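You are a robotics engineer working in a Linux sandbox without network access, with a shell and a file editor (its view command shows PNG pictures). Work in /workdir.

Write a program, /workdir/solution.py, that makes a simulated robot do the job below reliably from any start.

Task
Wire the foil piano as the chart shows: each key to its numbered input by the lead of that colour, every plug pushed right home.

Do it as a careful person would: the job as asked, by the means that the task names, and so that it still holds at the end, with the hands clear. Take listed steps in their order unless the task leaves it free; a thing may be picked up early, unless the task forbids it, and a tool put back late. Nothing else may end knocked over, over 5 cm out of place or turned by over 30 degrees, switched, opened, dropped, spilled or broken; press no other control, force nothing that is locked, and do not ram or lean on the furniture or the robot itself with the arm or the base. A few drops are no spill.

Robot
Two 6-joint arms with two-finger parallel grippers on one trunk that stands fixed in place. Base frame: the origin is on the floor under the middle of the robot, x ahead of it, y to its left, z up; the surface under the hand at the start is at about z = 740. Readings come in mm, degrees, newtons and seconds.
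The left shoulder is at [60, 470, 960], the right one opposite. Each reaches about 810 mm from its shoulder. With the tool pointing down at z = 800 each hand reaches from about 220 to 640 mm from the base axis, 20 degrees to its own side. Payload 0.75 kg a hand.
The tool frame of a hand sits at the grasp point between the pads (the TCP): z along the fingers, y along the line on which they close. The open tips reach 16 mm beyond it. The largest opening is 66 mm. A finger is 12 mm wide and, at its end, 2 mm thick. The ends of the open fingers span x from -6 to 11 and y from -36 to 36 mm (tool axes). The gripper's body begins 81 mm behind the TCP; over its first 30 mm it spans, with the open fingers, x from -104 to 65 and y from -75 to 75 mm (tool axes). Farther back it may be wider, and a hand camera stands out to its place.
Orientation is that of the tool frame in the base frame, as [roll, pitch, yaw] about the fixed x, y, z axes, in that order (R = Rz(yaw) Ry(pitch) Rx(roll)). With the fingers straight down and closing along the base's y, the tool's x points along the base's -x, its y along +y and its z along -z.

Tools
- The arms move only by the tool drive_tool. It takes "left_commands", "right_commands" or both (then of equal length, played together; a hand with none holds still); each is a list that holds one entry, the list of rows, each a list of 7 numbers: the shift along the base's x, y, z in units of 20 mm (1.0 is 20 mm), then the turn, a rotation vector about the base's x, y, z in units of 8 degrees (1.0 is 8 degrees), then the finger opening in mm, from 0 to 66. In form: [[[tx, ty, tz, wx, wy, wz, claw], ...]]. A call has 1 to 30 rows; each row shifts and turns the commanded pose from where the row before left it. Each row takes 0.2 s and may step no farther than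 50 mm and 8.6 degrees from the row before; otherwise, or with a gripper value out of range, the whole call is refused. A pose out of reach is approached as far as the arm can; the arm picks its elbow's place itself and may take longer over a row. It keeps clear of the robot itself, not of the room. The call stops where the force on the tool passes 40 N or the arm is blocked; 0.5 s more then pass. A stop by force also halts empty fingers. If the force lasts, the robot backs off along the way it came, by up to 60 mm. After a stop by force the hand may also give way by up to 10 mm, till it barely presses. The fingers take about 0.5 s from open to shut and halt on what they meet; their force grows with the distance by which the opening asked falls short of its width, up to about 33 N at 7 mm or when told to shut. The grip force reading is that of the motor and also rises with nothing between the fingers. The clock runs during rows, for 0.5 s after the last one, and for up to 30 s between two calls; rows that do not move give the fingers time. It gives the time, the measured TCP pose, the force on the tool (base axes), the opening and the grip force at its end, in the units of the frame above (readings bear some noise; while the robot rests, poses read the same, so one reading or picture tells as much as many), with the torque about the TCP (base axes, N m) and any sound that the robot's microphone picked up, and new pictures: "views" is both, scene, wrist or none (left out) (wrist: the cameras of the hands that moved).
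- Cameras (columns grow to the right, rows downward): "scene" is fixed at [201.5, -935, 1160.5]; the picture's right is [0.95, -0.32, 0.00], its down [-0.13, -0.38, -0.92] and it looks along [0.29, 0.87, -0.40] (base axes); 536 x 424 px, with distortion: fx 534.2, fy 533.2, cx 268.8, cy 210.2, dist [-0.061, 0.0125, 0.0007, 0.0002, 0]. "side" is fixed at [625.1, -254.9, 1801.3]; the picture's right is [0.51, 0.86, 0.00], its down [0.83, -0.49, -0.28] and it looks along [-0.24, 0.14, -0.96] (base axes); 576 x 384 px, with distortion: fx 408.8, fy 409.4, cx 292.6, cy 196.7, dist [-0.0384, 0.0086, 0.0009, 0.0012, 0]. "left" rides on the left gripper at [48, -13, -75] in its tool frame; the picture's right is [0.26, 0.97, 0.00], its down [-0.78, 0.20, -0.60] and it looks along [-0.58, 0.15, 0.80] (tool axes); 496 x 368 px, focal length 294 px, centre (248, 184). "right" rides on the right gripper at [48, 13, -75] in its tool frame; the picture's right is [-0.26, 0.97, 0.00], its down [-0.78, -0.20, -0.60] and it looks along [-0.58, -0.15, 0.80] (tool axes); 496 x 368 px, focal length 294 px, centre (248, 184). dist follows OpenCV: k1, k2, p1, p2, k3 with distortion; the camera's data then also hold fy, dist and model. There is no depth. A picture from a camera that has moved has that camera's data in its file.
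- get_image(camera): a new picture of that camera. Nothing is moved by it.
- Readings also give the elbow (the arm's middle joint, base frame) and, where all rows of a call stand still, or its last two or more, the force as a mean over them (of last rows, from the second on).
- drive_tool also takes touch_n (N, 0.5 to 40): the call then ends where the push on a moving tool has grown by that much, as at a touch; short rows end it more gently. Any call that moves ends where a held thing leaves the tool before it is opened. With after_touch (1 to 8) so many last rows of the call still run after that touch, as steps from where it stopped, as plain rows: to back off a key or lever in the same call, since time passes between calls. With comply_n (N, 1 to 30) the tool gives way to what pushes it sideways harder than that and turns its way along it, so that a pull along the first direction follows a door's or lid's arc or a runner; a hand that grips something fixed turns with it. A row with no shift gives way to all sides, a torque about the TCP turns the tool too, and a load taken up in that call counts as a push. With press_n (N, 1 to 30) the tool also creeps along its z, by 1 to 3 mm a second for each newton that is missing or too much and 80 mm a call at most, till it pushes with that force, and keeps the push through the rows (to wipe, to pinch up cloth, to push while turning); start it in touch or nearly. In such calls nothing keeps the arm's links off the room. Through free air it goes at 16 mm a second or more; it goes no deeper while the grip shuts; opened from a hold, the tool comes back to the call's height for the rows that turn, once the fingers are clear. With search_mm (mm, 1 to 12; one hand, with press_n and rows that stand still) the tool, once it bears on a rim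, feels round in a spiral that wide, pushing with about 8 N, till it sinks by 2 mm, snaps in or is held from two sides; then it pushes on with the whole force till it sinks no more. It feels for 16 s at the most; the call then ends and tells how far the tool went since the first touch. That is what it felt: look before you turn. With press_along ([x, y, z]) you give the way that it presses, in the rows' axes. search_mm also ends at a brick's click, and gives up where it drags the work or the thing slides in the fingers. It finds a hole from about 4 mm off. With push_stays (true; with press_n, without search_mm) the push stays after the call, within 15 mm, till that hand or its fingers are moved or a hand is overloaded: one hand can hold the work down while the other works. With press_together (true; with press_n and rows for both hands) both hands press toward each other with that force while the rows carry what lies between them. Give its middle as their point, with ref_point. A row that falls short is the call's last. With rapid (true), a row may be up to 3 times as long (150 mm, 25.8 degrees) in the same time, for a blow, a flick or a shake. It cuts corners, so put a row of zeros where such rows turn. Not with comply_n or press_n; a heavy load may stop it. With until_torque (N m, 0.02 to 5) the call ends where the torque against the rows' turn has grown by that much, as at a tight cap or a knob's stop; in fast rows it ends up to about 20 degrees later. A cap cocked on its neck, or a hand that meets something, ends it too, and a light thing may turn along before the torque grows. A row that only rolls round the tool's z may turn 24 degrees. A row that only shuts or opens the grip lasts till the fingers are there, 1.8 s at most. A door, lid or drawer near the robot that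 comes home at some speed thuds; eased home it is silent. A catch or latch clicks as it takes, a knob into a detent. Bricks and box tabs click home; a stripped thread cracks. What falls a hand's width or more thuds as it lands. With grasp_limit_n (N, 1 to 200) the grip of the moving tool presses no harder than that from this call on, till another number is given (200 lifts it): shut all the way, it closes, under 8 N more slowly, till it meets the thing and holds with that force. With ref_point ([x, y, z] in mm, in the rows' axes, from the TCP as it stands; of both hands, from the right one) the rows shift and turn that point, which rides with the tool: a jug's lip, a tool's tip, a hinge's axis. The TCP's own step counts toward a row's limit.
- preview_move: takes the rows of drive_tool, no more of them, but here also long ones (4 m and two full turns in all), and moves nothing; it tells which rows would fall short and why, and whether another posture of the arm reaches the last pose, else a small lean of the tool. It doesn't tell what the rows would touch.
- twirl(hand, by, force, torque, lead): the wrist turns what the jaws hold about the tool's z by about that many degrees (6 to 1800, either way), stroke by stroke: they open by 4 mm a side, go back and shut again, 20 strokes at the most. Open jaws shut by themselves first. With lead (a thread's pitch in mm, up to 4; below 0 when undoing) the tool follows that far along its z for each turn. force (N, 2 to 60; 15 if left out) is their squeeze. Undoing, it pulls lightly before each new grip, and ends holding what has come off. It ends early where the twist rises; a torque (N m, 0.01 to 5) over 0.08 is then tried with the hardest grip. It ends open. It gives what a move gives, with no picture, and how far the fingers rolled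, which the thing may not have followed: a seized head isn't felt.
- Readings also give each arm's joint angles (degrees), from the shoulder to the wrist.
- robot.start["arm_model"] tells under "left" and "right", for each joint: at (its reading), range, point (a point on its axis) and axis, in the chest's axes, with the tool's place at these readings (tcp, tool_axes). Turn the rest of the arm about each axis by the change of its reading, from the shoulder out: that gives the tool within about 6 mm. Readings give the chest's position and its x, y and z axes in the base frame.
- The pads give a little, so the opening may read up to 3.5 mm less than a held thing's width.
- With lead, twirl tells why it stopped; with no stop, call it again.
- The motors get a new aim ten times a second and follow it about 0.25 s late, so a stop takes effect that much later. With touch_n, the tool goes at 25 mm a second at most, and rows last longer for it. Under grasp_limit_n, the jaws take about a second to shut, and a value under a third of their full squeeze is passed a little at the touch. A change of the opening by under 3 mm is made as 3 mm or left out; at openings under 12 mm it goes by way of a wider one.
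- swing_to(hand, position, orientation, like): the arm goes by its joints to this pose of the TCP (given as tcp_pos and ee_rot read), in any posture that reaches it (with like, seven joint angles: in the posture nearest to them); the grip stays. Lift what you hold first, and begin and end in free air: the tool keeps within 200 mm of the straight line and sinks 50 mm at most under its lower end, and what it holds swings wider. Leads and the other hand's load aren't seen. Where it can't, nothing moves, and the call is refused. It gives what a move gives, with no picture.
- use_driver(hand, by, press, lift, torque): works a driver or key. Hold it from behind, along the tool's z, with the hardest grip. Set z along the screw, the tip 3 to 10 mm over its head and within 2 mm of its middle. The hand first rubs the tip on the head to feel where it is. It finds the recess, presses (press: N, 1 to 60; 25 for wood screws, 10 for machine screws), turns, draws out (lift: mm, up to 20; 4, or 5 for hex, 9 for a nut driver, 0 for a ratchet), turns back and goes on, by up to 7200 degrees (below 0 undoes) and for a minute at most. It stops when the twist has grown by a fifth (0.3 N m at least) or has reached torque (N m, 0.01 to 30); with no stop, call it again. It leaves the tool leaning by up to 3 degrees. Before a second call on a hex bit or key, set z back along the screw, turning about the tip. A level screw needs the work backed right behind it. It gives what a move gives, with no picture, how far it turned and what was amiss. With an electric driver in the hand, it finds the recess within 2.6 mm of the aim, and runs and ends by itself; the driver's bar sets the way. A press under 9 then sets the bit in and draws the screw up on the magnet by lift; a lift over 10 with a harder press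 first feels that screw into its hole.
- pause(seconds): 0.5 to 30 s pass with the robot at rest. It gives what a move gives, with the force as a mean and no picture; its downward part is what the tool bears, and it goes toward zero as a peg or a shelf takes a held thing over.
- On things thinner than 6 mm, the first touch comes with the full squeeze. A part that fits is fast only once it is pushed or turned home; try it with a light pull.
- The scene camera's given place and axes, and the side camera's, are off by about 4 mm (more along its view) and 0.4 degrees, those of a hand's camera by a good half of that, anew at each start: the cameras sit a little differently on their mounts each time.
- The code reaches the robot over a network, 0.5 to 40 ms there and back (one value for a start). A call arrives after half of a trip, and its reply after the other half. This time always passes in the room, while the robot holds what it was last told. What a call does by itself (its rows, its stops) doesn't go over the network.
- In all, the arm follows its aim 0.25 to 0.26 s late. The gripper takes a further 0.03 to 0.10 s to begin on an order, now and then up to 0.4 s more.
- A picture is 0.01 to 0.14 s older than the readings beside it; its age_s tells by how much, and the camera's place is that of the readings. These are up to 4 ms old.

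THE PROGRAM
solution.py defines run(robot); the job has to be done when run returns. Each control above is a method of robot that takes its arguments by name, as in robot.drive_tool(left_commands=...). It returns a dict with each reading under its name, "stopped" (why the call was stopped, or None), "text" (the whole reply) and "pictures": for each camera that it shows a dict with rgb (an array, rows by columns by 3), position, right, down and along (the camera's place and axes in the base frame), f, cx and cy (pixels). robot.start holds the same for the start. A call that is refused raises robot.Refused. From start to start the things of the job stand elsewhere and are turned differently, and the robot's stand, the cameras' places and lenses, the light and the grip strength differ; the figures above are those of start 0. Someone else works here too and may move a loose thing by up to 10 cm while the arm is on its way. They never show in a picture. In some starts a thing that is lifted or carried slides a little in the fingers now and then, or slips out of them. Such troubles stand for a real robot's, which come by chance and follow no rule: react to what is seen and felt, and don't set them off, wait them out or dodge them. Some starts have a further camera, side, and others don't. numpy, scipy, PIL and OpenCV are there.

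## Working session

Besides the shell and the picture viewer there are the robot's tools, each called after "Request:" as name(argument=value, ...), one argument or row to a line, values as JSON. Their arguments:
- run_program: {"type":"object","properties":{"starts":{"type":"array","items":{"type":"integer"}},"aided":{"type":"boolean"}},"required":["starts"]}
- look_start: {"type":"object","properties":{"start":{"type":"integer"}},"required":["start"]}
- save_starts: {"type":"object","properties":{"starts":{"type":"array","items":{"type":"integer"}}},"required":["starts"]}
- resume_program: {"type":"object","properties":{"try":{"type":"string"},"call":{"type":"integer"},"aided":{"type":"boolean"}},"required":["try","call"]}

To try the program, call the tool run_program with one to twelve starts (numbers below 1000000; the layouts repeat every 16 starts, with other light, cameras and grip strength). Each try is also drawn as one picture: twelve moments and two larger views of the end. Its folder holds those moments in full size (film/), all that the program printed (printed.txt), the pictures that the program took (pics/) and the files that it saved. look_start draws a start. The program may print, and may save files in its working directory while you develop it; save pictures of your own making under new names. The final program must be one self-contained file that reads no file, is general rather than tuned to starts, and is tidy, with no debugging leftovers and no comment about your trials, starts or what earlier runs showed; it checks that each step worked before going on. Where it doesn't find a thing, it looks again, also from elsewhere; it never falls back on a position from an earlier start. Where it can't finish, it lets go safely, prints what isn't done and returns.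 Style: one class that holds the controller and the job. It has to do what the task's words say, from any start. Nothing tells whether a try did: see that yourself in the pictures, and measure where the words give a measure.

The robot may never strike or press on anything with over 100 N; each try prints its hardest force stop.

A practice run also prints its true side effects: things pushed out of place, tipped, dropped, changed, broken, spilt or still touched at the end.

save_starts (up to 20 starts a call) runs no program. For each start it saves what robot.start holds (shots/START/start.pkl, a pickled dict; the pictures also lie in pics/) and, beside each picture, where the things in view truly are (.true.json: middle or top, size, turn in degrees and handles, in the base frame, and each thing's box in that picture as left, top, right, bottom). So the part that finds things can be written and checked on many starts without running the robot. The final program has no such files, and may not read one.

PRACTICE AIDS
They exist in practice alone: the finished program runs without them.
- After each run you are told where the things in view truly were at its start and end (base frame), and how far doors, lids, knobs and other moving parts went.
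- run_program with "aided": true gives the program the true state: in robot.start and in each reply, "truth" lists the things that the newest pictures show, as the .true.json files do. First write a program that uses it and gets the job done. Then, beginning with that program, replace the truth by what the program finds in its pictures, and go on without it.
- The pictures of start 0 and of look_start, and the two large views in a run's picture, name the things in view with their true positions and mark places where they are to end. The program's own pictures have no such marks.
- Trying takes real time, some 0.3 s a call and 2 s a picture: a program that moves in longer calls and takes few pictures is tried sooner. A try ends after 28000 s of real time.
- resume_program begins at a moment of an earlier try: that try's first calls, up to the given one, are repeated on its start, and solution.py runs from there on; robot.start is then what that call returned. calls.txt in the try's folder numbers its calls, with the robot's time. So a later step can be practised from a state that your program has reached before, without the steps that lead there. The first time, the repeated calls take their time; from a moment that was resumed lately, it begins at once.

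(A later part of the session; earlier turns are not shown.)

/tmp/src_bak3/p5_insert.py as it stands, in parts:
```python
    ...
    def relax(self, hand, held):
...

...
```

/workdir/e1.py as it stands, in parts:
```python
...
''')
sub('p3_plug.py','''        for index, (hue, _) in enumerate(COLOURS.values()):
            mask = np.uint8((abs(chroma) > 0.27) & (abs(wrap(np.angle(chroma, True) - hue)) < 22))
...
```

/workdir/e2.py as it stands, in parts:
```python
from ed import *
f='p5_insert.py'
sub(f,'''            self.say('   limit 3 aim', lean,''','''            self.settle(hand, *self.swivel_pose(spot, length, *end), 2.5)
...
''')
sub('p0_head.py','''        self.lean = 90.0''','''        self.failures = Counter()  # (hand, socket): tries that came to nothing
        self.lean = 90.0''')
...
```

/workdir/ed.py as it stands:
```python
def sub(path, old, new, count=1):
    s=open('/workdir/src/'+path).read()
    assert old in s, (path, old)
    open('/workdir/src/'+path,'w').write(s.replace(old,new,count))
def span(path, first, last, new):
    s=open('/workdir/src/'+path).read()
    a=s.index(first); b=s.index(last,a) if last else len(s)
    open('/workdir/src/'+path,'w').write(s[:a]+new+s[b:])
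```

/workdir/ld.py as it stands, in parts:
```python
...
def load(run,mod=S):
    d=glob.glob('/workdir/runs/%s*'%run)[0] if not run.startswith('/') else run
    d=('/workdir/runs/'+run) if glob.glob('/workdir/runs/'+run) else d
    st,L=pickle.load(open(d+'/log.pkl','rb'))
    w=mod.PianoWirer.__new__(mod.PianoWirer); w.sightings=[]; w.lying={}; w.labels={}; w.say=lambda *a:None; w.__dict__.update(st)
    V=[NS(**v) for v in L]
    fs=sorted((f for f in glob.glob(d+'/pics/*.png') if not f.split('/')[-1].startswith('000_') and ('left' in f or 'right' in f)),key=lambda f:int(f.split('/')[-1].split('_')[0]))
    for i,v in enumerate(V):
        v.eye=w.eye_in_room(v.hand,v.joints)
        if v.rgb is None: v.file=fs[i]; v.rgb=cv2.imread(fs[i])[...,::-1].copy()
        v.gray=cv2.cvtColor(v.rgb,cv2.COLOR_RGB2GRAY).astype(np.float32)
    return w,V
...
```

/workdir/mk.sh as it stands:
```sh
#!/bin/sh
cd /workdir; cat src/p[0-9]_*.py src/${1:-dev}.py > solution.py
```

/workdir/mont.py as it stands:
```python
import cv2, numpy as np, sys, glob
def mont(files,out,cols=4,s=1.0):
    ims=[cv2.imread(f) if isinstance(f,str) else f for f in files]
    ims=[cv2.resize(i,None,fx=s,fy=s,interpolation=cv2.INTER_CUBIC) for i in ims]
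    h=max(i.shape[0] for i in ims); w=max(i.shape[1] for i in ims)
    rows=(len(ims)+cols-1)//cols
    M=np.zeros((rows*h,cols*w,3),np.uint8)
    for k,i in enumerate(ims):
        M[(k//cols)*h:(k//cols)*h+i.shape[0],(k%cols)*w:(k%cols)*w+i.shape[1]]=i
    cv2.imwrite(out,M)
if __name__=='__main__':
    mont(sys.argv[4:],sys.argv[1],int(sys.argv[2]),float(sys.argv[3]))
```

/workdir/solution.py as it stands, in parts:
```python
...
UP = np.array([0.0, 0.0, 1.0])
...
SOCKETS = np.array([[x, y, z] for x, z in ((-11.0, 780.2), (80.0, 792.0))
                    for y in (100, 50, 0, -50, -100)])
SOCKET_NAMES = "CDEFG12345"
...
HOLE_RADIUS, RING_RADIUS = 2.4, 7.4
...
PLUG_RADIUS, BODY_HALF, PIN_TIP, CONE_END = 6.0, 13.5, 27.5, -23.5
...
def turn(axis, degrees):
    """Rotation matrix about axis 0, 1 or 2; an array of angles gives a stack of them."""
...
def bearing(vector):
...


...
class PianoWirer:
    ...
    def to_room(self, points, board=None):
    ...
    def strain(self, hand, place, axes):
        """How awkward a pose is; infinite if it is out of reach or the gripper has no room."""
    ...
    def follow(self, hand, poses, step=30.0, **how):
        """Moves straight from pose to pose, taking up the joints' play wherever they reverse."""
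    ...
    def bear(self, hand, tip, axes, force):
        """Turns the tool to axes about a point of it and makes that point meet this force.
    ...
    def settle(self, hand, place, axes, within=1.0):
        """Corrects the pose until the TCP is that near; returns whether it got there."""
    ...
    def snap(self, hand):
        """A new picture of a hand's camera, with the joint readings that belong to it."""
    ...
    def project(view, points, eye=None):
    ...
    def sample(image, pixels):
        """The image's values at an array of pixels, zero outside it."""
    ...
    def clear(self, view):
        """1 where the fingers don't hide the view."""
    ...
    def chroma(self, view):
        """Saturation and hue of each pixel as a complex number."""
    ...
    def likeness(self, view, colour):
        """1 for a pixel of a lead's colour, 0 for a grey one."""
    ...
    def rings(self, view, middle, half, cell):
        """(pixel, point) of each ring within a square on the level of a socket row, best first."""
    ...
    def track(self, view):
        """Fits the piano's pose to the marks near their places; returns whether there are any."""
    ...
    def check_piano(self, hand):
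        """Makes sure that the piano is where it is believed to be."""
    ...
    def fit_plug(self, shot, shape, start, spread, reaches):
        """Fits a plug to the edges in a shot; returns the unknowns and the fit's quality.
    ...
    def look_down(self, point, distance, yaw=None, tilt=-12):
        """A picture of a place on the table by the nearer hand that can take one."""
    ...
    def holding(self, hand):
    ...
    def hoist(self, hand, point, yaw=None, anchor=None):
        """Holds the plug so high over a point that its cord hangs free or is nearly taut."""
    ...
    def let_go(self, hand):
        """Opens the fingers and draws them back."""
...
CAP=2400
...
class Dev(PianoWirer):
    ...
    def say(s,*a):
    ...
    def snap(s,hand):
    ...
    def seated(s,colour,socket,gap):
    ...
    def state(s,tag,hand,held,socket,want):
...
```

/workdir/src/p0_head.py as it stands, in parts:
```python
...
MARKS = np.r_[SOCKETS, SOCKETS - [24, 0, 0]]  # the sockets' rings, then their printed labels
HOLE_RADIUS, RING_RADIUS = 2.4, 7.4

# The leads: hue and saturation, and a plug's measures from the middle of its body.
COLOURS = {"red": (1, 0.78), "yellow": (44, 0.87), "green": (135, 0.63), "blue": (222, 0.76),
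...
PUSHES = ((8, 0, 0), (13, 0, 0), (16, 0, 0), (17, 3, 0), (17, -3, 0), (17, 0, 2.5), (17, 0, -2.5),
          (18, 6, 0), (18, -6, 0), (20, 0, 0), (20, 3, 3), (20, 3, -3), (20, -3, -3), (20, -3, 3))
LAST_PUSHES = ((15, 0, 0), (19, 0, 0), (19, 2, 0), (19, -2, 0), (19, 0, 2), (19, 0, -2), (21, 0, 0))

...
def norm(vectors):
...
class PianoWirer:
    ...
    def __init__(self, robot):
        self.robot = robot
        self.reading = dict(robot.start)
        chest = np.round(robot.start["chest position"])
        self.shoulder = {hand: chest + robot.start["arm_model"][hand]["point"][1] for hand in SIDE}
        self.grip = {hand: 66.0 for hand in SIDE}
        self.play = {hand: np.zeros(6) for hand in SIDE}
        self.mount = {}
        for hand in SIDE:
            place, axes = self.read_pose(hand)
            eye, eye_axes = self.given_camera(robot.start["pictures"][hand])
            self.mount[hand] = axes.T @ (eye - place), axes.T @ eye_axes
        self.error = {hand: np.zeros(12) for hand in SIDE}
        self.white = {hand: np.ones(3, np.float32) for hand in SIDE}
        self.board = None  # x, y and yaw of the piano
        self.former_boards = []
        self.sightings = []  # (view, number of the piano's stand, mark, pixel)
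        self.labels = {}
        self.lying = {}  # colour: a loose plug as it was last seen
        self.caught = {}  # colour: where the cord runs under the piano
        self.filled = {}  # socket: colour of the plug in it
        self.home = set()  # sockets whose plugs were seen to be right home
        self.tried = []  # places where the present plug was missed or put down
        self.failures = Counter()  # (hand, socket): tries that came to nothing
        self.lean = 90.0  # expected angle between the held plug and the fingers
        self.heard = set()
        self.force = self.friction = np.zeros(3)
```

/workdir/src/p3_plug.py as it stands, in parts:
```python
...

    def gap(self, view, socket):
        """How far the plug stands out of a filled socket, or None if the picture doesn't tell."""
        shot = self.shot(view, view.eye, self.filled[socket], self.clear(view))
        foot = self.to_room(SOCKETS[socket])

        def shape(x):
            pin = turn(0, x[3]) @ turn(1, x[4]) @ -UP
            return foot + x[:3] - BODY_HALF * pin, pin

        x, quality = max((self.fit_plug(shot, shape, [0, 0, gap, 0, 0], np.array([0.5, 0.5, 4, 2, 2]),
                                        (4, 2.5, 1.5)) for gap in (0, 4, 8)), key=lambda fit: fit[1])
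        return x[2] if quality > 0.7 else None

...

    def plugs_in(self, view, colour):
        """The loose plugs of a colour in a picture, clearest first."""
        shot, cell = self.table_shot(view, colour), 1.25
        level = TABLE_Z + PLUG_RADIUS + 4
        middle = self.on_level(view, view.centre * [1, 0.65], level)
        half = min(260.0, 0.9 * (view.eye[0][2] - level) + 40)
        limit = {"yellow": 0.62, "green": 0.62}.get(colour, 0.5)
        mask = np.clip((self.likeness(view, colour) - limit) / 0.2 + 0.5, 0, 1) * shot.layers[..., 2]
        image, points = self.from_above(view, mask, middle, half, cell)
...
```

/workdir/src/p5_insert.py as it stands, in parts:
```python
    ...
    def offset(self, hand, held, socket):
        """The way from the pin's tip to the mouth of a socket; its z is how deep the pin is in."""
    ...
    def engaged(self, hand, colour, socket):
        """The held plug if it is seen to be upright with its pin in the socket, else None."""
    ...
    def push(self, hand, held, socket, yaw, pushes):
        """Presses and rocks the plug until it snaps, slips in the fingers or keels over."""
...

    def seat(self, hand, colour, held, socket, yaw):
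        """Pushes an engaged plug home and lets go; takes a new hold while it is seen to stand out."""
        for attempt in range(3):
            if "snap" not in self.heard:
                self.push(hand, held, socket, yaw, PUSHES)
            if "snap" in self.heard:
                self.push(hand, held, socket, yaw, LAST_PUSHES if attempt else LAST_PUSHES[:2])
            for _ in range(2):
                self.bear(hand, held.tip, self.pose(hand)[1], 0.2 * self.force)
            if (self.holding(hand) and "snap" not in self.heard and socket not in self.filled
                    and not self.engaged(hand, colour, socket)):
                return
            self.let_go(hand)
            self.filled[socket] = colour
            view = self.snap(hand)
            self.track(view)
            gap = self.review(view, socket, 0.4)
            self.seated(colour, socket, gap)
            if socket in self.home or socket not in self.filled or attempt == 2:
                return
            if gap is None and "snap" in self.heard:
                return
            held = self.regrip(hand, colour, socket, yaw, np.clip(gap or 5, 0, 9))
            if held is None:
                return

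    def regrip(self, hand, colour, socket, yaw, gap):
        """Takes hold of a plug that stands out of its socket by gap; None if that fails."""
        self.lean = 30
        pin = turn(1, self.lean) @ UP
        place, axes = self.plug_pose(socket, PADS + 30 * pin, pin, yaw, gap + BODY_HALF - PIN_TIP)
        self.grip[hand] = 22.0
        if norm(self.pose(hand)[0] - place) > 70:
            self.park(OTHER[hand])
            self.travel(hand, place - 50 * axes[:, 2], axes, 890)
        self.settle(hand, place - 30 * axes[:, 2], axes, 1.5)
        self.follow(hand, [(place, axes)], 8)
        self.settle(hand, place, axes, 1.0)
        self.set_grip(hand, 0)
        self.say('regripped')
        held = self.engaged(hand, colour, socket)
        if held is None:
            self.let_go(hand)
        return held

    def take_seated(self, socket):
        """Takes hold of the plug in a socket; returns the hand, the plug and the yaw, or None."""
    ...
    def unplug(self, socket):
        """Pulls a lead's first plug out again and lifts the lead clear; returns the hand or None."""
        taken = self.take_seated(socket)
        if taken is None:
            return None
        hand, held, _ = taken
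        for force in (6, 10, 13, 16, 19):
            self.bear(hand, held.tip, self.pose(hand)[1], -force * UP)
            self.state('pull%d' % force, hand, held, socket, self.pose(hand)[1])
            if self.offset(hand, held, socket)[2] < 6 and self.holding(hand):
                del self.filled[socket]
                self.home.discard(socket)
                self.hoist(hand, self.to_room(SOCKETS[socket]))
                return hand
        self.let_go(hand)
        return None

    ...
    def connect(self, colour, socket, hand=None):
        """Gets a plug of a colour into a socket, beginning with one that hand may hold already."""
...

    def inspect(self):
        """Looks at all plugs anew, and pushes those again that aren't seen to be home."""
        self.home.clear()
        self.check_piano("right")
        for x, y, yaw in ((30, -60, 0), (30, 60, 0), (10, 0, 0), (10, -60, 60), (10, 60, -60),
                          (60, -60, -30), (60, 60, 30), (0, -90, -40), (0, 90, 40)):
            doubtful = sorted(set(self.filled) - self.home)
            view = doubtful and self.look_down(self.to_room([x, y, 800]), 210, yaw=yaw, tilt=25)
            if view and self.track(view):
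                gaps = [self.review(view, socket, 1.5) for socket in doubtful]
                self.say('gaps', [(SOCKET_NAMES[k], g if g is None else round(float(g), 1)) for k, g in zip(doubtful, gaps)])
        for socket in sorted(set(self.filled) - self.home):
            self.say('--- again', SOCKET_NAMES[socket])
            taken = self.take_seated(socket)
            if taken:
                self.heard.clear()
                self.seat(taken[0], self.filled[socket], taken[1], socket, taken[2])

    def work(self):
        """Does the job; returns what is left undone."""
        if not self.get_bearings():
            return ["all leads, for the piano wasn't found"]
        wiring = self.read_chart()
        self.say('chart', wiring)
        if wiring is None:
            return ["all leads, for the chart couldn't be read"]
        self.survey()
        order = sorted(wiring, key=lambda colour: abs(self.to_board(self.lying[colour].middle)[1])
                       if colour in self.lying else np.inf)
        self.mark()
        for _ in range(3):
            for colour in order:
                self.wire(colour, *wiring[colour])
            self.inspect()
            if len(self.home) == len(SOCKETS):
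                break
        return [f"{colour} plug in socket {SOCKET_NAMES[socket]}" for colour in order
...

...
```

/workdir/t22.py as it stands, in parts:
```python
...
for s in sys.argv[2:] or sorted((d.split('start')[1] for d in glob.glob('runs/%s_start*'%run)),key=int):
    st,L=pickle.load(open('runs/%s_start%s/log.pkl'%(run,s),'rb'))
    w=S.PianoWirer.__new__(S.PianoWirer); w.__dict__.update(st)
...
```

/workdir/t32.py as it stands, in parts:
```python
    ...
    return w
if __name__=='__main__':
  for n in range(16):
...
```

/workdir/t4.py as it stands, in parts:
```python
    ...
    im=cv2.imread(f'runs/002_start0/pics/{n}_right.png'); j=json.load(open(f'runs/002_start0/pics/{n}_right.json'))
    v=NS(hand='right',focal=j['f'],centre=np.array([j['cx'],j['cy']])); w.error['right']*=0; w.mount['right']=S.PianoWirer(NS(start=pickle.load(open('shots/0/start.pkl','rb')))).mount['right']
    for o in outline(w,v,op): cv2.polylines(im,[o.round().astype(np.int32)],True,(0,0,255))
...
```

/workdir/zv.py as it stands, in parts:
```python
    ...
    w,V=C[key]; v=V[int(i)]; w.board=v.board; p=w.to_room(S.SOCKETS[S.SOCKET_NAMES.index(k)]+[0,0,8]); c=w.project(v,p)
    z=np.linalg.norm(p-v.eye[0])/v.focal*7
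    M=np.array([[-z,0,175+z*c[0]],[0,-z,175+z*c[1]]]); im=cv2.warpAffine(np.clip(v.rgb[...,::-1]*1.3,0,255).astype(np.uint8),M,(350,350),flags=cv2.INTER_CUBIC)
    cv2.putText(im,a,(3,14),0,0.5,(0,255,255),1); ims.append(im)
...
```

```bash
cd /workdir && head -24 src/x_push.py; sed -n '686,690p' runs/020_start213/calls.txt | cut -c1-150; cat t43.py | head -30
```

```text
CAP=400
class Exp(Dev):
    def force(s,hand):
        return np.array(s.reading.get(hand+'_mean force') or s.reading[hand+'_wrist_force'])
    def press(s,hand,held,socket,axes,tip,base,gain,tag,forces=(8,13,16,18,20,22)):
        start,sent=s.joints(hand),np.zeros(6); Y=turn(2,bearing(-axes[:,0])); s.tag=tag
        for force in forces:
            q=s.joints(hand)
            places,turned=s.forward(hand,q+np.eye(7,6,-1)*0.01); tips=places+turned@tip
            J=(tips[1:]-tips[0])/np.radians(10)
            miss=(base+force*UP-s.force(hand))*[gain,gain,1]
            ahead=wrap(s.inverse(hand,tips[0]-axes@tip,axes)-q)-np.degrees(J@miss/JOINT_STIFFNESS)
            s.shift_joints(hand,ahead); sent+=ahead
            snapped='snap' in s.reading['text']
            s.state('push%d'%force,hand,held,socket,axes); s.lines[-1]+=' net %s'%((s.force(hand)-base)@Y)
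            s.snap(hand); s.probe('at',hand,s.colour,held,socket); s.lines[-2]+=' | '+s.lines[-1].split('true-sock')[1].split('|')[0]+' tilt '+s.lines.pop().split()[-1]
            if snapped or s.depth(hand,held,socket)>17: break
        s.tag=None
        for _ in range(2):
            q=s.joints(hand)
            places,turned=s.forward(hand,q+np.eye(7,6,-1)*0.01); tips=places+turned@tip
            J=(tips[1:]-tips[0])/np.radians(10)
            s.shift_joints(hand,wrap(s.inverse(hand,tips[0]-axes@tip,axes)-q)-np.degrees(J@(-s.force(hand))/JOINT_STIFFNESS)*0.8)
686 1289.2 s drive_tool
687 1289.2 s get_image
688 1295.8 s drive_tool
689 1297.8 s drive_tool
690 1304.1 s drive_tool
from ld import *
from solution import *
import re
for d in sorted(glob.glob('runs/%s_start*'%sys.argv[1])):
    L=open(d+'/trace.txt').read().split('\n'); 
    if not any(' gaps ' in l for l in L): continue
    w,V=load(d[5:]); n0=[int(re.search(r'/(\d+)',l)[1]) for l in L if ' mark ' in l][0]; B0=V[n0].board; w.board=B0; w.filled={}; w.former_boards=[]
    w.sightings=[(v,0) for v in V[:21]]; w.labels={}; w.learn_labels(); G={}
    for v in V[-5:]:
        w.filled=v.filled; w.board=B0
        if not w.track(v): continue
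        for k in v.filled:
            g=w.gap(v,k); ray=unit(v.eye[0]-w.to_room(SOCKETS[k]))
            if g is not None: G.setdefault(k,[]).append('%.0f@%.0f'%(g,np.degrees(np.arccos(ray[2]))))
    print(d[-3:],' | '.join(SOCKET_NAMES[k]+': '+' '.join(G.get(k,[])) for k in sorted(w.filled)))
```

```bash
cd /workdir && sed -i 's/v.focal\*7/v.focal*ZOOM/; s/^C={}/ZOOM=float(__import__("os").environ.get("Z",7)); HALF=int(__import__("os").environ.get("H",175))\nC={}/; s/175+z/HALF+z/g; s/(350,350)/(2*HALF,2*HALF)/; s/\[0,0,8\]/[0,0,3]/' zv.py && Z=8 H=100 python zv.py /tmp/a.png 7 019:192:50:1 019:192:162:F 020:208:41:D 020:208:109:2 020:209:62:1 020:209:106:E 020:211:74:F 019:192:52:1 019:192:164:F 020:208:43:D 020:208:111:2 020:213:47:1 020:209:110:E 020:211:76:F 019:202:72:F 020:215:42:D 020:220:108:E 020:209:78:5 020:213:95:5 020:219:95:5 020:223:95:5
```

```text
(no output)
```

View /tmp/a.png

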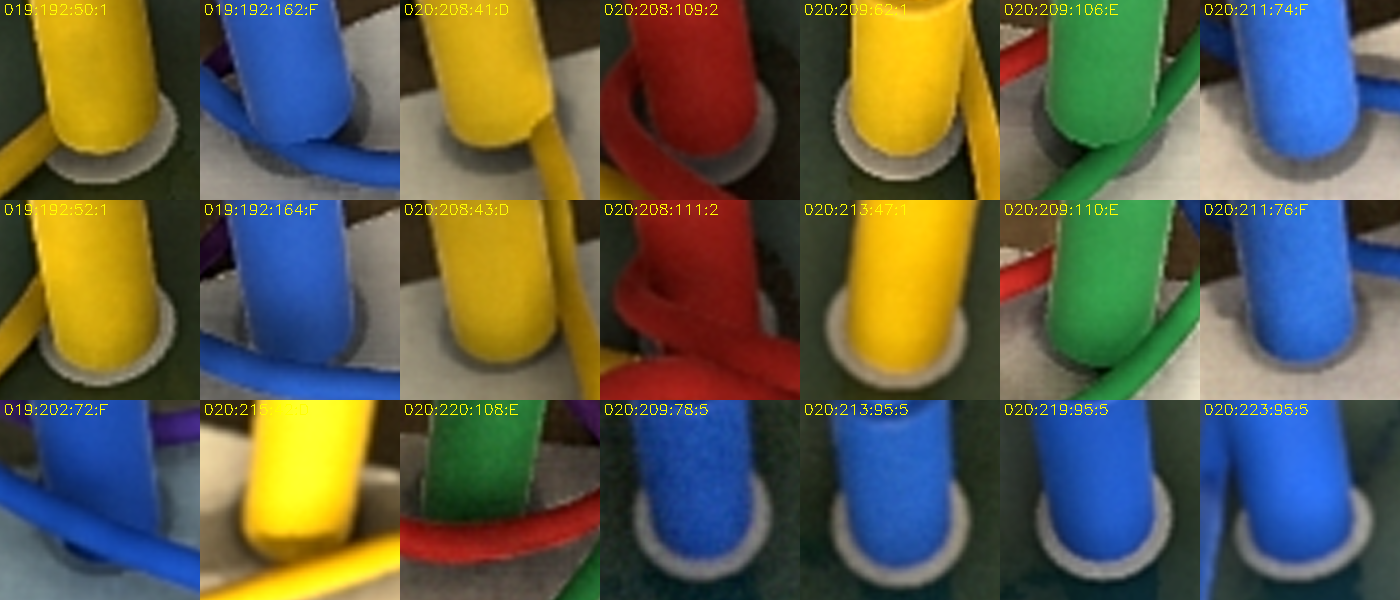

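```bash
cd /workdir && cat > t56.py <<'E'
from ld import *
from solution import *
import re
from multiprocessing import Pool
def foot(self, view, socket, d=0.6):
    middle = self.to_room(SOCKETS[socket])
    ways = turn(2, bearing(view.eye[0] - middle) + np.arange(-90, 91, 7.5))[..., 0]
    places = middle + list(itertools.product(*[np.arange(-2.4, 2.5, 0.15)] * 2, [0]))
    layers = np.float32(np.dstack([view.gray, abs(self.chroma(view))]))
    inside, outside = (self.sample(layers, self.project(view, places[:, None] + (RING_RADIUS + side) * ways)) for side in (-d, d))
    step = (inside - outside)[..., 0] / (inside + outside + 10)[..., 0] * (1 if socket >= 5 else -1)
    score = (step * np.clip((0.45 - inside[..., 1]) / 0.15, 0, 1)).mean(1)
    return places[score.argmax()], score.max()
def gap(self, view, socket, foot, sp=0.5, sunk=False):
    shot = self.shot(view, view.eye, self.filled[socket], self.clear(view), sunk)
    def shape(x):
        pin = turn(0, x[3]) @ turn(1, x[4]) @ -UP
        return foot + x[:3] - BODY_HALF * pin, pin
    x, quality = max((self.fit_plug(shot, shape, [0, 0, gap, 0, 0], np.array([sp, sp, 4, 2, 2]),
                                    (4, 2.5, 1.5)) for gap in (0, 4, 8)), key=lambda fit: fit[1])
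    return x[2] if quality > 0.7 else np.nan
def one(d):
    w,V=load(d[5:]); L=open(d+'/trace.txt').read().split('\n'); out=[]; jobs=[]
    for l in L:
        m=re.search(r'/(\d+) t\d+ SEATED (\w+) (\S) \[(.*?)\].*mine \[(.*?)\]',l)
        if m: jobs.append((int(m[1]),m[2],SOCKET_NAMES.index(m[3]),float(m[4].split()[2]),np.array(m[5].split(),float)))
    for n,col,k,z,B in jobs:
        v=V[n]; w.filled={**v.filled,k:col}; w.board=v.board; w.track(v); f0=w.to_room(SOCKETS[k])
        f,s=foot(w,v,k)
        out.append((d[5:8]+':'+d[14:]+':%d:'%n+SOCKET_NAMES[k],k,z,s,*(f-f0)[:2],gap(w,v,k,f0),gap(w,v,k,f0,sunk=True),gap(w,v,k,f,sunk=True),gap(w,v,k,f,0.15,True)))
    return out
if __name__=='__main__':
    R=sum(Pool(2).map(one,sorted(glob.glob('runs/019_start*')+glob.glob('runs/020_start*'))),[]); pickle.dump(R,open('/tmp/gap.pkl','wb'))
    A=np.array([r[1:] for r in R],float)
    for name,row in (('key',A[:,0]<5),('in',A[:,0]>=5)):
        print(name,'score',np.percentile(A[row,2],[0,5,25,50,95])*100,'shift',A[row,3:5].mean(0),A[row,3:5].std(0))
        for j in range(5,9):
            h=A[row&(A[:,1]<12.3),j]; p=A[row&(A[:,1]>13.5)&(A[:,1]<14.5),j]
            print('  ',j,np.nanpercentile(h,[0,5,16,50,84,95,100]),np.isnan(h).sum(),np.sort(p))
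E
python t56.py
```

```text
key score [ 3.3  6.8 14.3 16.6 20.9] shift [-0.7  0.1] [0.5 0.4]
   5 [-1.8 -1.5 -1.2 -0.7 -0.2  0.3  3.7] 0 [1.4 1.6 1.9 1.9 2.6]
   6 [-1.8 -1.5 -1.2 -0.7 -0.1  0.7  4.1] 0 [1.6 1.7 2.  2.1 2.1]
   7 [-1.  -0.7 -0.4 -0.1  0.1  0.7  4.1] 0 [1.7 2.1 2.2 2.4 2.6]
   8 [-0.3 -0.1  0.2  0.3  0.5  1.   4.4] 0 [2.  2.2 2.3 2.6 2.7]
in score [ 8.  27.6 41.9 46.7 57.6] shift [-1.  -0.1] [0.4 0.4]
   5 [-1.5 -1.2 -0.8 -0.4  0.1  0.6  1.5] 2 [0.2 0.8 1.4 1.5 1.6 1.6 2.6]
   6 [-1.3 -0.9 -0.7 -0.4  0.2  0.6  1.3] 3 [0.8 1.  1.  1.3 1.4 1.4 2.6]
   7 [-0.4  0.   0.2  0.6  1.1  1.4  2.1] 3 [1.8 2.3 2.4 2.5 2.5 2.6 3. ]
   8 [0.2 0.6 0.8 1.1 1.5 1.8 2.3] 3 [2.5 2.9 3.1 3.1 3.2 3.2 3.2]
```

```bash
cd /workdir && cat > t57.py <<'E'
import t56
from t56 import *
def one(d):
    w,V=load(d[5:]); L=open(d+'/trace.txt').read().split('\n'); out=[]; jobs=[]
    for l in L:
        m=re.search(r'/(\d+) t\d+ SEATED (\w+) (\S) \[(.*?)\].*mine \[(.*?)\]',l)
        if m: jobs.append((int(m[1]),m[2],SOCKET_NAMES.index(m[3]),float(m[4].split()[2]),np.array(m[5].split(),float)))
    for n,col,k,z,B in jobs:
        v=V[n]; w.filled={**v.filled,k:col}; w.board=v.board; w.track(v); f0=w.to_room(SOCKETS[k]); o=[]
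        for R in (7.4,7.7,8.0):
            t56.RING_RADIUS=R; f,s=foot(w,v,k); o+=[s*100,(f-f0)[0],gap(w,v,k,f,0.15,True)]
        out.append((d[5:8]+':'+d[14:]+':%d:'%n+SOCKET_NAMES[k],k,z,*o))
    return out
R=sum(Pool(2).map(one,sorted(glob.glob('runs/019_start*')+glob.glob('runs/020_start*'))),[])
A=np.array([r[1:] for r in R],float)
for name,row in (('key',A[:,0]<5),('in',A[:,0]>=5)):
    for j in (2,5,8):
        h=A[row&(A[:,1]<12.3),j+2]; p=A[row&(A[:,1]>13.5)&(A[:,1]<14.5),j+2]
        print(name,A[row,j:j+2].mean(0),np.nanpercentile(h,[0,5,16,50,84,95,100]),np.isnan(h).sum(),np.sort(p))
print([(r[0],round(r[6]),round(r[8],1)) for r in R if r[2]<12.3 and not r[8]<1.1])
E
python t57.py
```

```text
key [15.7 -0.7] [-0.3 -0.1  0.2  0.3  0.5  1.   4.4] 0 [2.  2.2 2.3 2.6 2.7]
key [16.  -0.3] [-0.8 -0.4 -0.2 -0.1  0.1  0.3  4. ] 0 [1.9 1.9 2.  2.2 2.6]
key [15.8  0.1] [-1.2 -0.8 -0.6 -0.4 -0.2  0.   4.1] 0 [1.3 1.7 1.9 2.1 2.1]
in [45.5 -1. ] [0.2 0.6 0.8 1.1 1.5 1.8 2.3] 3 [2.5 2.9 3.1 3.1 3.2 3.2 3.2]
in [47.4 -0.7] [-0.2  0.2  0.3  0.7  1.1  1.4  1.7] 3 [2.3 2.4 2.4 2.5 2.6 2.6 2.8]
in [47.2 -0.3] [-0.6 -0.2 -0.1  0.3  0.7  1.   1.2] 3 [1.9 1.9 2.1 2.1 2.1 2.2 2.5]
[('019:194:82:5', 51, np.float64(1.1)), ('019:202:72:F', 11, np.float64(2.3)), ('020:208:111:2', 8, nan), ('020:209:46:4', 46, np.float64(1.1)), ('020:209:78:5', 47, np.float64(1.7)), ('020:209:80:5', 46, np.float64(1.4)), ('020:209:82:5', 46, np.float64(1.3)), ('020:211:100:2', 44, np.float64(1.2)), ('020:213:63:4', 45, np.float64(1.4)), ('020:213:79:2', 48, np.float64(1.4)), ('020:213:95:5', 49, np.float64(1.5)), ('020:213:97:5', 45, np.float64(1.2)), ('020:213:99:5', 46, np.float64(1.2)), ('020:215:42:D', 5, np.float64(4.0)), ('020:215:44:D', 6, np.float64(3.9)), ('020:215:52:1', 9, nan), ('020:219:97:5',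 51, np.float64(1.2)), ('020:220:119:3', 37, nan), ('020:223:95:5', 41, np.float64(1.3))]
```

```bash
cd /workdir && cat > t58.py <<'E'
import t56
from t56 import *
def one(d):
    w,V=load(d[5:]); L=open(d+'/trace.txt').read().split('\n'); out=[]
    for l in L:
        if ' gaps ' not in l: continue
        n=int(re.search(r'/(\d+) t',l)[1]); v=V[n]; w.filled=v.filled; w.board=v.board; w.track(v)
        for k,col in v.filled.items():
            f0=w.to_room(SOCKETS[k]); t=[t for t in v.truth if t['name']==col+' plug' and norm(np.array(t['centre'][:2])-f0[:2])<25]
            if not t: continue
            t56.RING_RADIUS=7.7 if k<5 else 8.2; f,s=foot(w,v,k); ray=v.eye[0]-f0
            out.append((d[5:8]+':'+d[14:]+':%d:'%n+SOCKET_NAMES[k],k,t[0]['centre'][2]-f0[2],s*100,norm(ray),np.degrees(np.arcsin(ray[2]/norm(ray))),gap(w,v,k,f0),gap(w,v,k,f,0.15,True)))
    return out
R=sum(Pool(2).map(one,sorted(glob.glob('runs/019_start*')+glob.glob('runs/020_start*'))),[]); pickle.dump(R,open('/tmp/gap2.pkl','wb'))
A=np.array([r[1:] for r in R],float)
for name,row,lim in (('key',A[:,0]<5,9),('in',A[:,0]>=5,25)):
  for lo,hi in ((0,35),(35,45),(45,55),(55,90)):
    sel=row&(A[:,4]>=lo)&(A[:,4]<hi)&(A[:,1]<12.5); good=sel&(A[:,2]>lim)
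    if good.any(): print(name,lo,sel.sum(),good.sum(),'dist %.0f'%A[sel,3].mean(),'old',np.nanpercentile(A[sel,5],[2,16,50,84,98]),np.isnan(A[sel,5]).sum(),'new',np.nanpercentile(A[good,6],[2,16,50,84,98]),np.isnan(A[good,6]).sum())
print([(r[0],)+tuple(np.round(r[2:],1).tolist()) for r in R if r[2]>12.5])
E
python t58.py
```

```text
key 0 12 1 dist 318 old [2.3 2.3 2.3 2.3 2.3] 11 new [nan nan nan nan nan] 1
key 35 41 22 dist 257 old [-2.3 -0.7 -0.2  0.1  0.4] 21 new [-0.8 -0.5  0.   0.3  1.2] 4
key 45 103 50 dist 223 old [-2.7 -1.  -0.4  0.1  1.7] 42 new [-0.5 -0.2  0.1  0.3  0.5] 0
key 55 109 38 dist 201 old [-3.1 -1.6 -0.5  0.4  2.1] 31 new [-0.6 -0.1  0.1  0.8  1.2] 4
in 0 75 22 dist 296 old [-1.3  0.   0.5  1.9  5.7] 41 new [-1.2  0.3  0.9  1.3  1.7] 9
in 35 176 115 dist 257 old [-0.8 -0.4  0.3  1.1  4.2] 55 new [-0.1  0.2  0.9  1.6  2.6] 27
in 45 5 4 dist 213 old [-0.8 -0.5  0.1  0.7  1. ] 1 new [-0.2 -0.2  0.   0.7  1.1] 0
[('020:209:125:1', 14.0, 12.0, 298.2, 33.8, nan, nan), ('020:209:126:1', 14.0, 37.3, 246.5, 37.4, 1.9, 2.4), ('020:209:127:1', 14.0, 1.0, 276.9, 32.9, nan, nan), ('020:209:128:1', 14.0, 6.7, 352.1, 28.4, -0.1, 1.4), ('020:213:121:3', 15.0, 24.6, 250.4, 40.2, nan, nan), ('020:213:122:3', 15.0, 5.8, 250.2, 37.2, nan, nan), ('020:213:123:3', 15.0, 21.2, 266.6, 37.4, 1.9, 3.6), ('020:213:124:3', 15.0, 12.6, 281.7, 32.8, 1.1, 3.8), ('020:213:125:3', 15.0, 17.5, 276.9, 33.7, 3.1, 4.0)]
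numpy/lib/_nanfunctions_impl.py:1406: RuntimeWarning: All-NaN slice encountered
  return _nanquantile_unchecked(
```

```bash
cd /workdir && cat > e4.py <<'E'
from ed import *
span('p3_plug.py','''    def gap(self, view, socket):''','''    def plugs_in(self''','''    def foot(self, view, socket):
        """A filled socket's middle as the ring in front of its plug tells it, or None if hidden."""
        middle, key = self.to_room(SOCKETS[socket]), socket < 5
        ways = turn(2, bearing(view.eye[0] - middle) + np.arange(-90, 91, 7.5))[..., 0]
        shifts = np.arange(-2.4, 2.5, 0.15)
        places = middle + list(itertools.product(shifts, shifts, [0]))
        layers = np.float32(np.dstack([view.gray, abs(self.chroma(view))]))
        inside, outside = (self.sample(layers, self.project(view, places[:, None] + radius * ways))
                           for radius in ((7.1, 8.3) if key else (7.6, 8.8)))
        step = (inside - outside)[..., 0] / (inside + outside + 10)[..., 0] * (-2.5 if key else 1)
        score = (step * np.clip(3 - inside[..., 1] / 0.15, 0, 1)).mean(1)
        return places[score.argmax()] if score.max() > 0.27 else None

    def gap(self, view, socket, foot=None):
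        """How far the plug stands out of a filled socket, or None if the picture doesn't tell.

        Without the foot that the same picture shows, the measure is a rough one.
        """
        shot = self.shot(view, view.eye, self.filled[socket], self.clear(view), sunk=True)
        foot, doubt = (self.to_room(SOCKETS[socket]), 0.5) if foot is None else (foot, 0.15)

        def shape(x):
            pin = turn(0, x[3]) @ turn(1, x[4]) @ -UP
            return foot + x[:3] - BODY_HALF * pin, pin

        spread = np.array([doubt, doubt, 4, 2, 2])
        x, quality = max((self.fit_plug(shot, shape, [0, 0, gap, 0, 0], spread, (4, 2.5, 1.5))
                          for gap in (0, 4, 8)), key=lambda fit: fit[1])
        return x[2] if quality > 0.7 else None

    def emptied(self, view, socket):
        """Whether a filled socket is seen to be empty after all, which is then noted."""
        for pixel, _ in self.rings(view, self.to_room(SOCKETS[socket]), 3, 0.4)[:1]:
            if self.sample(self.likeness(view, self.filled[socket]), pixel[None])[0] < 0.3:
                self.say('   EMPTY', socket)
                self.forget(socket)
        return socket not in self.filled

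    def forget(self, socket):
        del self.filled[socket]
        self.home.discard(socket)

''')
f='p5_insert.py'
span(f,'''    def seat(self''','''    def regrip(self''','''    def relax(self, hand, held):
        for _ in range(2):
            self.bear(hand, held.tip, self.pose(hand)[1], 0.2 * self.force)

    def pull(self, hand, held, socket):
        """Pulls the held plug out of its socket; returns whether it came."""
        for force in (6, 10, 13, 16, 19, 21):
            self.bear(hand, held.tip, self.pose(hand)[1], -force * UP)
            self.state('pull%d' % force, hand, held, socket, self.pose(hand)[1])
            if self.offset(hand, held, socket)[2] < 6:
                place, axes = self.pose(hand)
                self.follow(hand, [(place + 15 * UP, axes)], 5)
                break
        if not self.holding(hand) or self.offset(hand, held, socket)[2] >= 6:
            return False
        self.forget(socket)
        return True

    def standing_out(self, hand, socket):
        """How far a plug just let go stands out, seen from a side where no cord hides its foot."""
        (place, axes), middle, rough = self.pose(hand), self.to_room(SOCKETS[socket]), []
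        for spin in turn(2, np.array([0, 35, -35])):
            pose = middle + spin @ (place - middle), spin @ axes
            if self.strain(hand, *pose) == np.inf and rough:
                continue
            self.settle(hand, *pose, 4)
            view = self.snap(hand)
            self.track(view)
            foot = self.foot(view, socket)
            gap = self.gap(view, socket, foot)
            self.say('   gap', gap, foot is not None)
            if gap is None and self.emptied(view, socket):
                return None
            if gap is not None and foot is not None:
                return gap
            rough.append(np.inf if gap is None else gap + 0.7)
        return min(rough) if min(rough) < np.inf else None

    def seat(self, hand, colour, held, socket, yaw):
        """Pushes an engaged plug home and lets go; takes a new hold while it is seen to stand out.

        A plug that has snapped in and still can't be pushed flush has a cord under its shoulder.
        It is pulled out again.
        """
        snaps = 0
        for attempt in range(4):
            if "snap" not in self.heard:
                self.push(hand, held, socket, yaw, PUSHES)
            if "snap" in self.heard:
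                self.push(hand, held, socket, yaw, LAST_PUSHES)
                snaps += 1
            self.relax(hand, held)
            if (self.holding(hand) and not snaps and socket not in self.filled
                    and not self.engaged(hand, colour, socket)):
                return
            self.let_go(hand)
            self.filled[socket] = colour
            gap = self.standing_out(hand, socket)
            self.seated(colour, socket, gap)
            if gap is not None and gap < FLUSH:
                self.home.add(socket)
            if socket in self.home or socket not in self.filled or attempt == 3 or (
                    gap is None and snaps == 2):
                return
            held = self.regrip(hand, colour, socket, yaw, np.clip(gap or 1, 0, 9))
            if held is None:
                return
            if snaps == 2 and self.pull(hand, held, socket):
                return

''')
span(f,'''        hand, held, _ = taken
        for force in (6''','''        self.let_go(hand)
        return None

    # ----''','''        hand, held, _ = taken
        if self.pull(hand, held, socket):
            self.hoist(hand, self.to_room(SOCKETS[socket]))
            return hand
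''')
span(f,'''    def inspect(self):''','''    def work(self''','''    def inspect(self):
        """Looks at all plugs anew, and pushes those again that aren't known to be home."""
        self.check_piano("right")
        unseen = set(self.filled)
        for x, y, yaw in ((30, -60, 0), (30, 60, 0), (10, 0, 0), (10, -60, 60), (10, 60, -60),
                          (60, -60, -30), (60, 60, 30), (0, -90, -40), (0, 90, 40)):
            view = unseen and self.look_down(self.to_room([x, y, 800]), 210, yaw=yaw, tilt=25)
            for socket in sorted(unseen) if view and self.track(view) else ():
                gap = self.gap(view, socket)
                self.say('   far gap', SOCKET_NAMES[socket], gap)
                if self.emptied(view, socket) if gap is None else gap < 2 * FLUSH:
                    unseen.remove(socket)
        self.home -= unseen
        for socket in sorted(set(self.filled) - self.home):
            self.say('--- again', SOCKET_NAMES[socket])
            colour, taken = self.filled[socket], self.take_seated(socket)
            if taken:
                hand, held, yaw = taken
                self.heard.clear()
                self.seat(hand, colour, held, socket, yaw)
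                if socket not in self.filled:
                    self.connect(colour, socket, hand)

''')
sub('p0_head.py','''HOLE_RADIUS, RING_RADIUS = 2.4, 7.4
''','''HOLE_RADIUS, RING_RADIUS = 2.4, 7.4
FLUSH = 1.25  # a plug whose shoulder is seen to be nearer to its ring than this is home
''')
sub('p0_head.py','''(19, 0, -2), (21, 0, 0))''','''(19, 0, -2), (20, 0, 0))''')
E
python e4.py && cat > src/x_res.py <<'E'

import json,os
CFG=json.load(open('/workdir/exp.json')) if os.path.exists('/workdir/exp.json') else CFG_
class Exp(Dev):
    def __init__(s,robot):
        st,start=pickle.loads(bytes.fromhex(STATE))
        class R:
            Refused=robot.Refused
            def __getattr__(r,k): return getattr(robot,k)
        r=R(); r.start=start; super().__init__(r); s.__dict__.update(st)
        s.reading.update(robot.pause(seconds=0.5))
        global CAP; CAP=s.reading['clock']+CFG['for']
    def run(s): exec(CFG['code'],globals(),{'s':s})
E
cat > mkx.py <<'E'
# mkx.py RUN START VIEW seconds 'code' : solution.py that goes on from the state at that logged view
import sys,pickle,os,numpy as np
run,start,n,secs,code=sys.argv[1:6]
st,L=pickle.load(open('runs/%s_start%s/log.pkl'%(run,start),'rb')); v=L[int(n)]
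st['filled']=v['filled']; st['board']=v['board']; st['home']=set(v['filled'])
s0=pickle.load(open('shots/0/start.pkl','rb')); s0={k:x for k,x in s0.items() if k!='truth'}
s0['pictures']={k:{a:b for a,b in p.items() if a!='rgb'} for k,p in s0['pictures'].items()}
os.system('./mk.sh')
x=open('src/x_res.py').read().replace("CFG=json.load(open('/workdir/exp.json')) if os.path.exists('/workdir/exp.json') else CFG_","CFG=%r\nSTATE=%r"%({'for':float(secs),'code':code},pickle.dumps((st,s0)).hex()))
open('solution.py','a').write(x); print('call',v['call'])
E
python mkx.py 020 213 119 330 "
s.filled[7]='green'; s.grip['left']=24.; s.say('--- green 3'); s.say(s.standing_out('left',7))
hand,held,yaw=s.take_seated(7); s.say('pull',s.pull(hand,held,7)); s.serve(hand,'green',7)
" && python -c "import solution"
```

```text
call 687
```

Request:
resume_program(
  try="020_start213",
  call=687,
  aided=true,
)

```text
start 213: the program ran to its end; ended at 1415 s after 77 calls; force stops 0; side effects: none; picture: runs/021_start213/film.png
truly, at the start (base frame, mm): red patch lead middle [521.0, 269.0, 743.0]; red plug middle [432.0, 334.0, 746.0], turned 65.0 degrees; red plug middle [415.0, 297.0, 746.0], turned 65.0 degrees; yellow patch lead middle [386.0, 169.0, 743.0]; yellow plug middle [294.0, 230.0, 746.0], turned 67.0 degrees; yellow plug middle [279.0, 193.0, 746.0], turned 66.0 degrees; green patch lead middle [428.0, 412.0, 743.0]; green plug middle [322.0, 385.0, 746.0], turned 115.0 degrees; green plug middle [339.0, 348.0, 746.0], turned 115.0 degrees; blue patch lead middle [522.0, -383.0, 743.0]; blue plug middle [443.0, -306.0, 746.0], turned 56.0 degrees; blue plug middle [421.0, -339.0, 746.0], turned 56.0 degrees; purple patch lead middle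 [430.0, -267.0, 743.0]; purple plug middle [323.0, -245.0, 746.0], turned 85.0 degrees; purple plug middle [320.0, -285.0, 746.0], turned 85.0 degrees; foil piano middle [436.0, 10.0, 767.0], turned -86.0 degrees
truly, at the end (base frame, mm): red patch lead middle [462.0, 67.0, 808.0]; red plug middle [513.0, 65.0, 804.0], turned -53.0 degrees; red plug middle [419.0, 109.0, 792.0], turned 90.0 degrees; yellow patch lead middle [503.0, 48.0, 823.0]; yellow plug middle [422.0, 60.0, 792.0], turned 87.0 degrees; yellow plug middle [510.0, 115.0, 804.0], turned 114.0 degrees; green patch lead middle [462.0, -9.0, 829.0]; green plug middle [425.0, 10.0, 792.0], turned 91.0 degrees; green plug middle [516.0, 15.0, 805.0], turned -101.0 degrees; blue patch lead middle [491.0, -22.0, 819.0]; blue plug middle [522.0, -84.0, 804.0], turned 78.0 degrees; blue plug middle [428.0, -40.0, 792.0], turned 105.0 degrees; purple patch lead middle [510.0, -104.0, 818.0]; purple plug middle [519.0, -35.0, 804.0], turned 22.0 degrees; purple plug middle [431.0, -90.0, 792.0], turned 104.0 degrees; foil piano middle [436.0, 10.0, 766.0], turned -86.0 degrees
filled 10 heard {'snap'} calls 76 pics 10 cpu 5 clock 1415.3
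```

```bash
cd /workdir && cut -c1-170 runs/021_start213/trace.txt | grep -v track; Z=7 H=140 python zv.py /tmp/a.png 5 $(for i in 0 1 2 3 4 5 6 7 8 9; do echo 021:213:$i:3; done)
```

```text
0/-1 t1290 --- green 3
1/0 t1290    gap 3.2 True
1/0 t1290 3.2
6/0 t1297 regripped
7/1 t1297 at l q 1.00 true-sock [ 0.2 -0.6 15. ] | err [ 1.9 -0.2 -2.3] tilt 4 true 2
7/1 t1297    engaged? [-0.4 -0.  12.7] 34.2 1.0
8/1 t1300       pull6 tip [  0.4   0.4 -10.3] rot [0. 0. 0.] F [-2.   1.8 -1.9] op 11.2
9/1 t1301       pull10 tip [ 0.9  0.4 -7.6] rot [0. 0. 0.] F [-5.5  4.7 -4.4] op 11.2
10/1 t1301    drive None ['heard: pop']
10/1 t1303       pull13 tip [12.2 -5.4 22.1] rot [0. 0. 0.] F [-0.   0.7 -2.1] op 11.2
11/1 t1305 pull True
11/1 t1305    hoist [ -92.5   30.3 1060. ]
13/2 t1311 picked l q 1.00 lean 37.8 mid [ 3.7 -1.1 11.7] op 11.2 | err [-0.3  1.6 -0.9] tilt 22 true 18 piano [436.0, 10.0] 4.0
18/4 t1323 hover l q 0.95 lean 35.6 mid [ 3.5 -1.  12. ] op 11.2 yaw -3 | err [ 0.9  0.9 -1.2] tilt 2 true 3
23/4 t1330       lowered tip [ 0.5  1.3 -2.1] rot [0.1 0.2 0.6] F [-0.9  1.7  0.7] op 11.2
24/4 t1330    drive stopped in row 10 (left hand): it sank and bears again, or is held from two sides; the commanded pose is now t ['the left tool went since the first to
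24/4 t1334       searched tip [ 1.3  0.5 -8.9] rot [0.8 0.4 0.8] F [-0.9  3.  -1.5] op 11.2
25/5 t1334 at l q 0.95 true-sock [-0.8 -0.5 18. ] | err [ 1.7  0.5 -1.4] tilt 2 true 1
25/5 t1334    engaged? [-0.1  0.   8.9] 37.1 0.9
26/5 t1336       push8,0,0 tip [ 1.3  0.6 -9.7] rot [ 0.5 -0.2 -0.5] F [ 2.  -3.   6.3] op 11.2
27/5 t1338       push13,0,0 tip [  1.4   0.3 -11.1] rot [ 0.  -0.1  0. ] F [ 0.7 -0.4 12.9] op 11.2
28/5 t1340       push16,0,0 tip [  1.4   0.3 -11.5] rot [-0.5  0.2  0.2] F [ 1.1  0.5 16.3] op 11.2
29/5 t1341       push17,3,0 tip [  1.3   0.4 -13.2] rot [0.3 2.7 0.4] F [-3.4  3.2 19. ] op 11.2
30/5 t1343       push17,-3,0 tip [  2.1   0.5 -13.8] rot [-0.2 -2.1 -0.7] F [ 1.8 -3.5 18. ] op 11.2
31/5 t1345       push17,0,2 tip [  2.2   0.9 -13.8] rot [ 2.2 -0.8  1. ] F [-1.7  2.8 16.4] op 11.2
32/5 t1347       push17,0,-2 tip [  2.   -0.  -13.9] rot [-1.6  0.1 -1. ] F [ 0.1 -0.6 18. ] op 11.2
33/5 t1348       push18,6,0 tip [  0.    0.2 -14.1] rot [-0.2  5.9  0.7] F [-2.   2.3 17. ] op 11.2
34/5 t1350       push18,-6,0 tip [  3.5   0.4 -14.6] rot [-0.6 -5.7 -0.5] F [ 3.6 -4.5 17.3] op 11.2
35/5 t1352       push20,0,0 tip [  2.7   0.5 -15. ] rot [ 0.2 -0.6  0.2] F [-1.4  3.4 19.7] op 11.2
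36/5 t1353       push20,3,3 tip [  1.5   1.3 -15.3] rot [3.2 2.8 0.8] F [-4.2  5.7 21.8] op 11.2
37/5 t1355       push20,3,-3 tip [  0.9  -0.1 -15.5] rot [-2.1  3.3 -1.5] F [ 2.8 -4.5 21.3] op 11.2
38/5 t1357       push20,-3,-3 tip [  2.6  -0.8 -15.4] rot [-4.4 -2.1 -0.6] F [ 1.5 -1.9 18.6] op 11.6
39/5 t1359       push20,-3,3 tip [  2.9   1.  -16. ] rot [ 2.2 -3.5  1.7] F [-2.2  4.9 19.3] op 11.2
42/6 t1362 at l q 0.97 true-sock [-0.8 -0.5 13. ] | err [ 1.4  0.4 -1.1] tilt 3 true 3
42/6 t1362    engaged? [-1.8 -0.5 13.5] 36.5 1.0
45/7 t1366    gap 1.9 True
45/7 t1366 SEATED green 3 [-0.8 -0.5 14. ] tilt 1 piano [436.0, 10.0] 4.0 mine [441.4  13.5   3.9] gap 1.9
54/7 t1380 regripped
55/8 t1380 at l q 1.00 true-sock [ 0.2 -0.6 14. ] | err [ 1.5  0.7 -1.1] tilt 3 true 2
55/8 t1380    engaged? [-0.3  0.4 12.5] 33.3 1.0
56/8 t1382       push8,0,0 tip [  0.2  -0.2 -12.6] rot [-0.1  0.2  0.1] F [-0.4 -0.4  8.9] op 11.0
57/8 t1384       push13,0,0 tip [  0.6  -0.1 -12.7] rot [ 0.1 -0.3 -0.2] F [-1.8 -0.  15.7] op 11.0
58/8 t1385       push16,0,0 tip [  0.5  -0.  -12.7] rot [ 0.1 -0.2 -0.1] F [-2.8  3.9 15.3] op 11.0
59/8 t1387       push17,3,0 tip [  0.2  -0.2 -13.2] rot [0.  2.7 0.7] F [-0.9  2.5 18. ] op 11.0
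60/8 t1389       push17,-3,0 tip [  1.1  -0.1 -13.7] rot [-0.3 -2.2 -0.7] F [ 3.1 -3.8 18.2] op 11.0
61/8 t1390       push17,0,2 tip [  1.1   0.7 -13.9] rot [ 2.2 -0.7  0.9] F [-2.4  3.3 16.7] op 11.2
62/8 t1392       push17,0,-2 tip [  0.7  -0.2 -14. ] rot [-1.8  0.1 -1.3] F [ 1.  -1.7 18.8] op 11.0
63/8 t1394       push18,6,0 tip [ -1.   -0.1 -14.6] rot [-0.1  5.6  1.2] F [-3.8  3.9 18.1] op 11.0
64/8 t1396       push18,-6,0 tip [  2.6   0.1 -15.2] rot [-0.2 -4.9 -0.9] F [ 5.  -2.5 17.2] op 11.2
65/8 t1397       push20,0,0 tip [  2.    0.1 -15.5] rot [-0.2 -1.1 -0. ] F [-1.6  3.9 20.3] op 11.2
66/8 t1399       push20,3,3 tip [ -0.2   1.4 -16.5] rot [3.5 3.2 1.6] F [-5.5  4.8 22.9] op 11.6
67/8 t1401       push20,3,-3 tip [ -0.1  -0.2 -16.7] rot [-1.7  3.2 -1.8] F [ 1.7 -3.6 21.2] op 11.2
68/8 t1402       push20,-3,-3 tip [  1.3  -1.3 -16.5] rot [-4.8 -2.2 -0.8] F [ 4.3 -3.8 16.7] op 11.4
69/8 t1402    drive None ['heard: snap']
69/8 t1404       push20,-3,3 tip [  2.3   0.6 -17.6] rot [ 2.5 -3.9  1.5] F [-2.1  4.1 18.8] op 11.2
70/8 t1406       push15,0,0 tip [  1.4  -0.1 -17.4] rot [ 0.8 -0.3 -0.6] F [ 1.4 -3.  16.1] op 11.2
71/8 t1408       push19,0,0 tip [  1.2  -0.4 -17.6] rot [ 0.3  0.  -0.4] F [ 0.5 -0.2 19.3] op 11.2
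76/9 t1415    gap 1.1 True
76/9 t1415 SEATED green 3 [ 0.2 -0.6 13. ] tilt 1 piano [436.0, 10.0] 4.0 mine [441.5  13.6   3.9] gap 1.1
```

View /tmp/a.png

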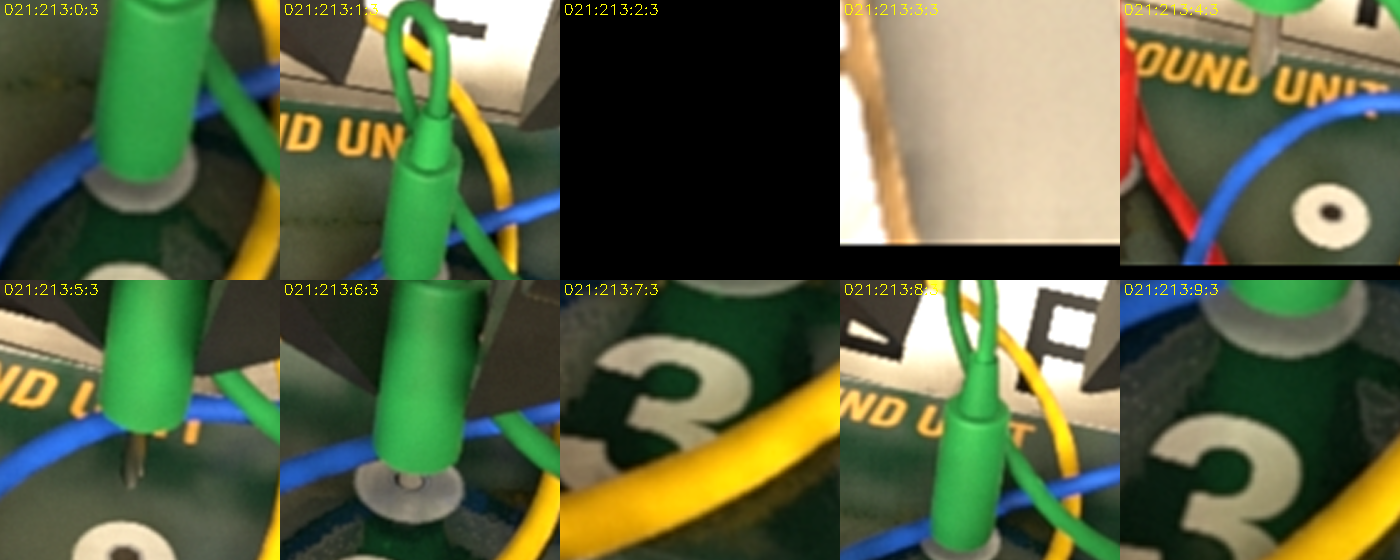

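```bash
cd /workdir && ls runs/021_start213/pics | grep png | tr '\n' ' '; sed -i "s#    for i,v in enumerate(V):#    fs=fs[len(fs)-len(V):]\n    for i,v in enumerate(V):#" ld.py; Z=9 H=170 python zv.py /tmp/a.png 4 020:213:116:3 $(for i in 1 4 5 6 7 8 9; do echo 021:213:$i:3; done)
```

```text
747_left.png 749_left.png 755_left.png 762_left.png 765_left.png 767_left.png 774_left.png 791_left.png 794_left.png 804_left.png 826_left.png 
```

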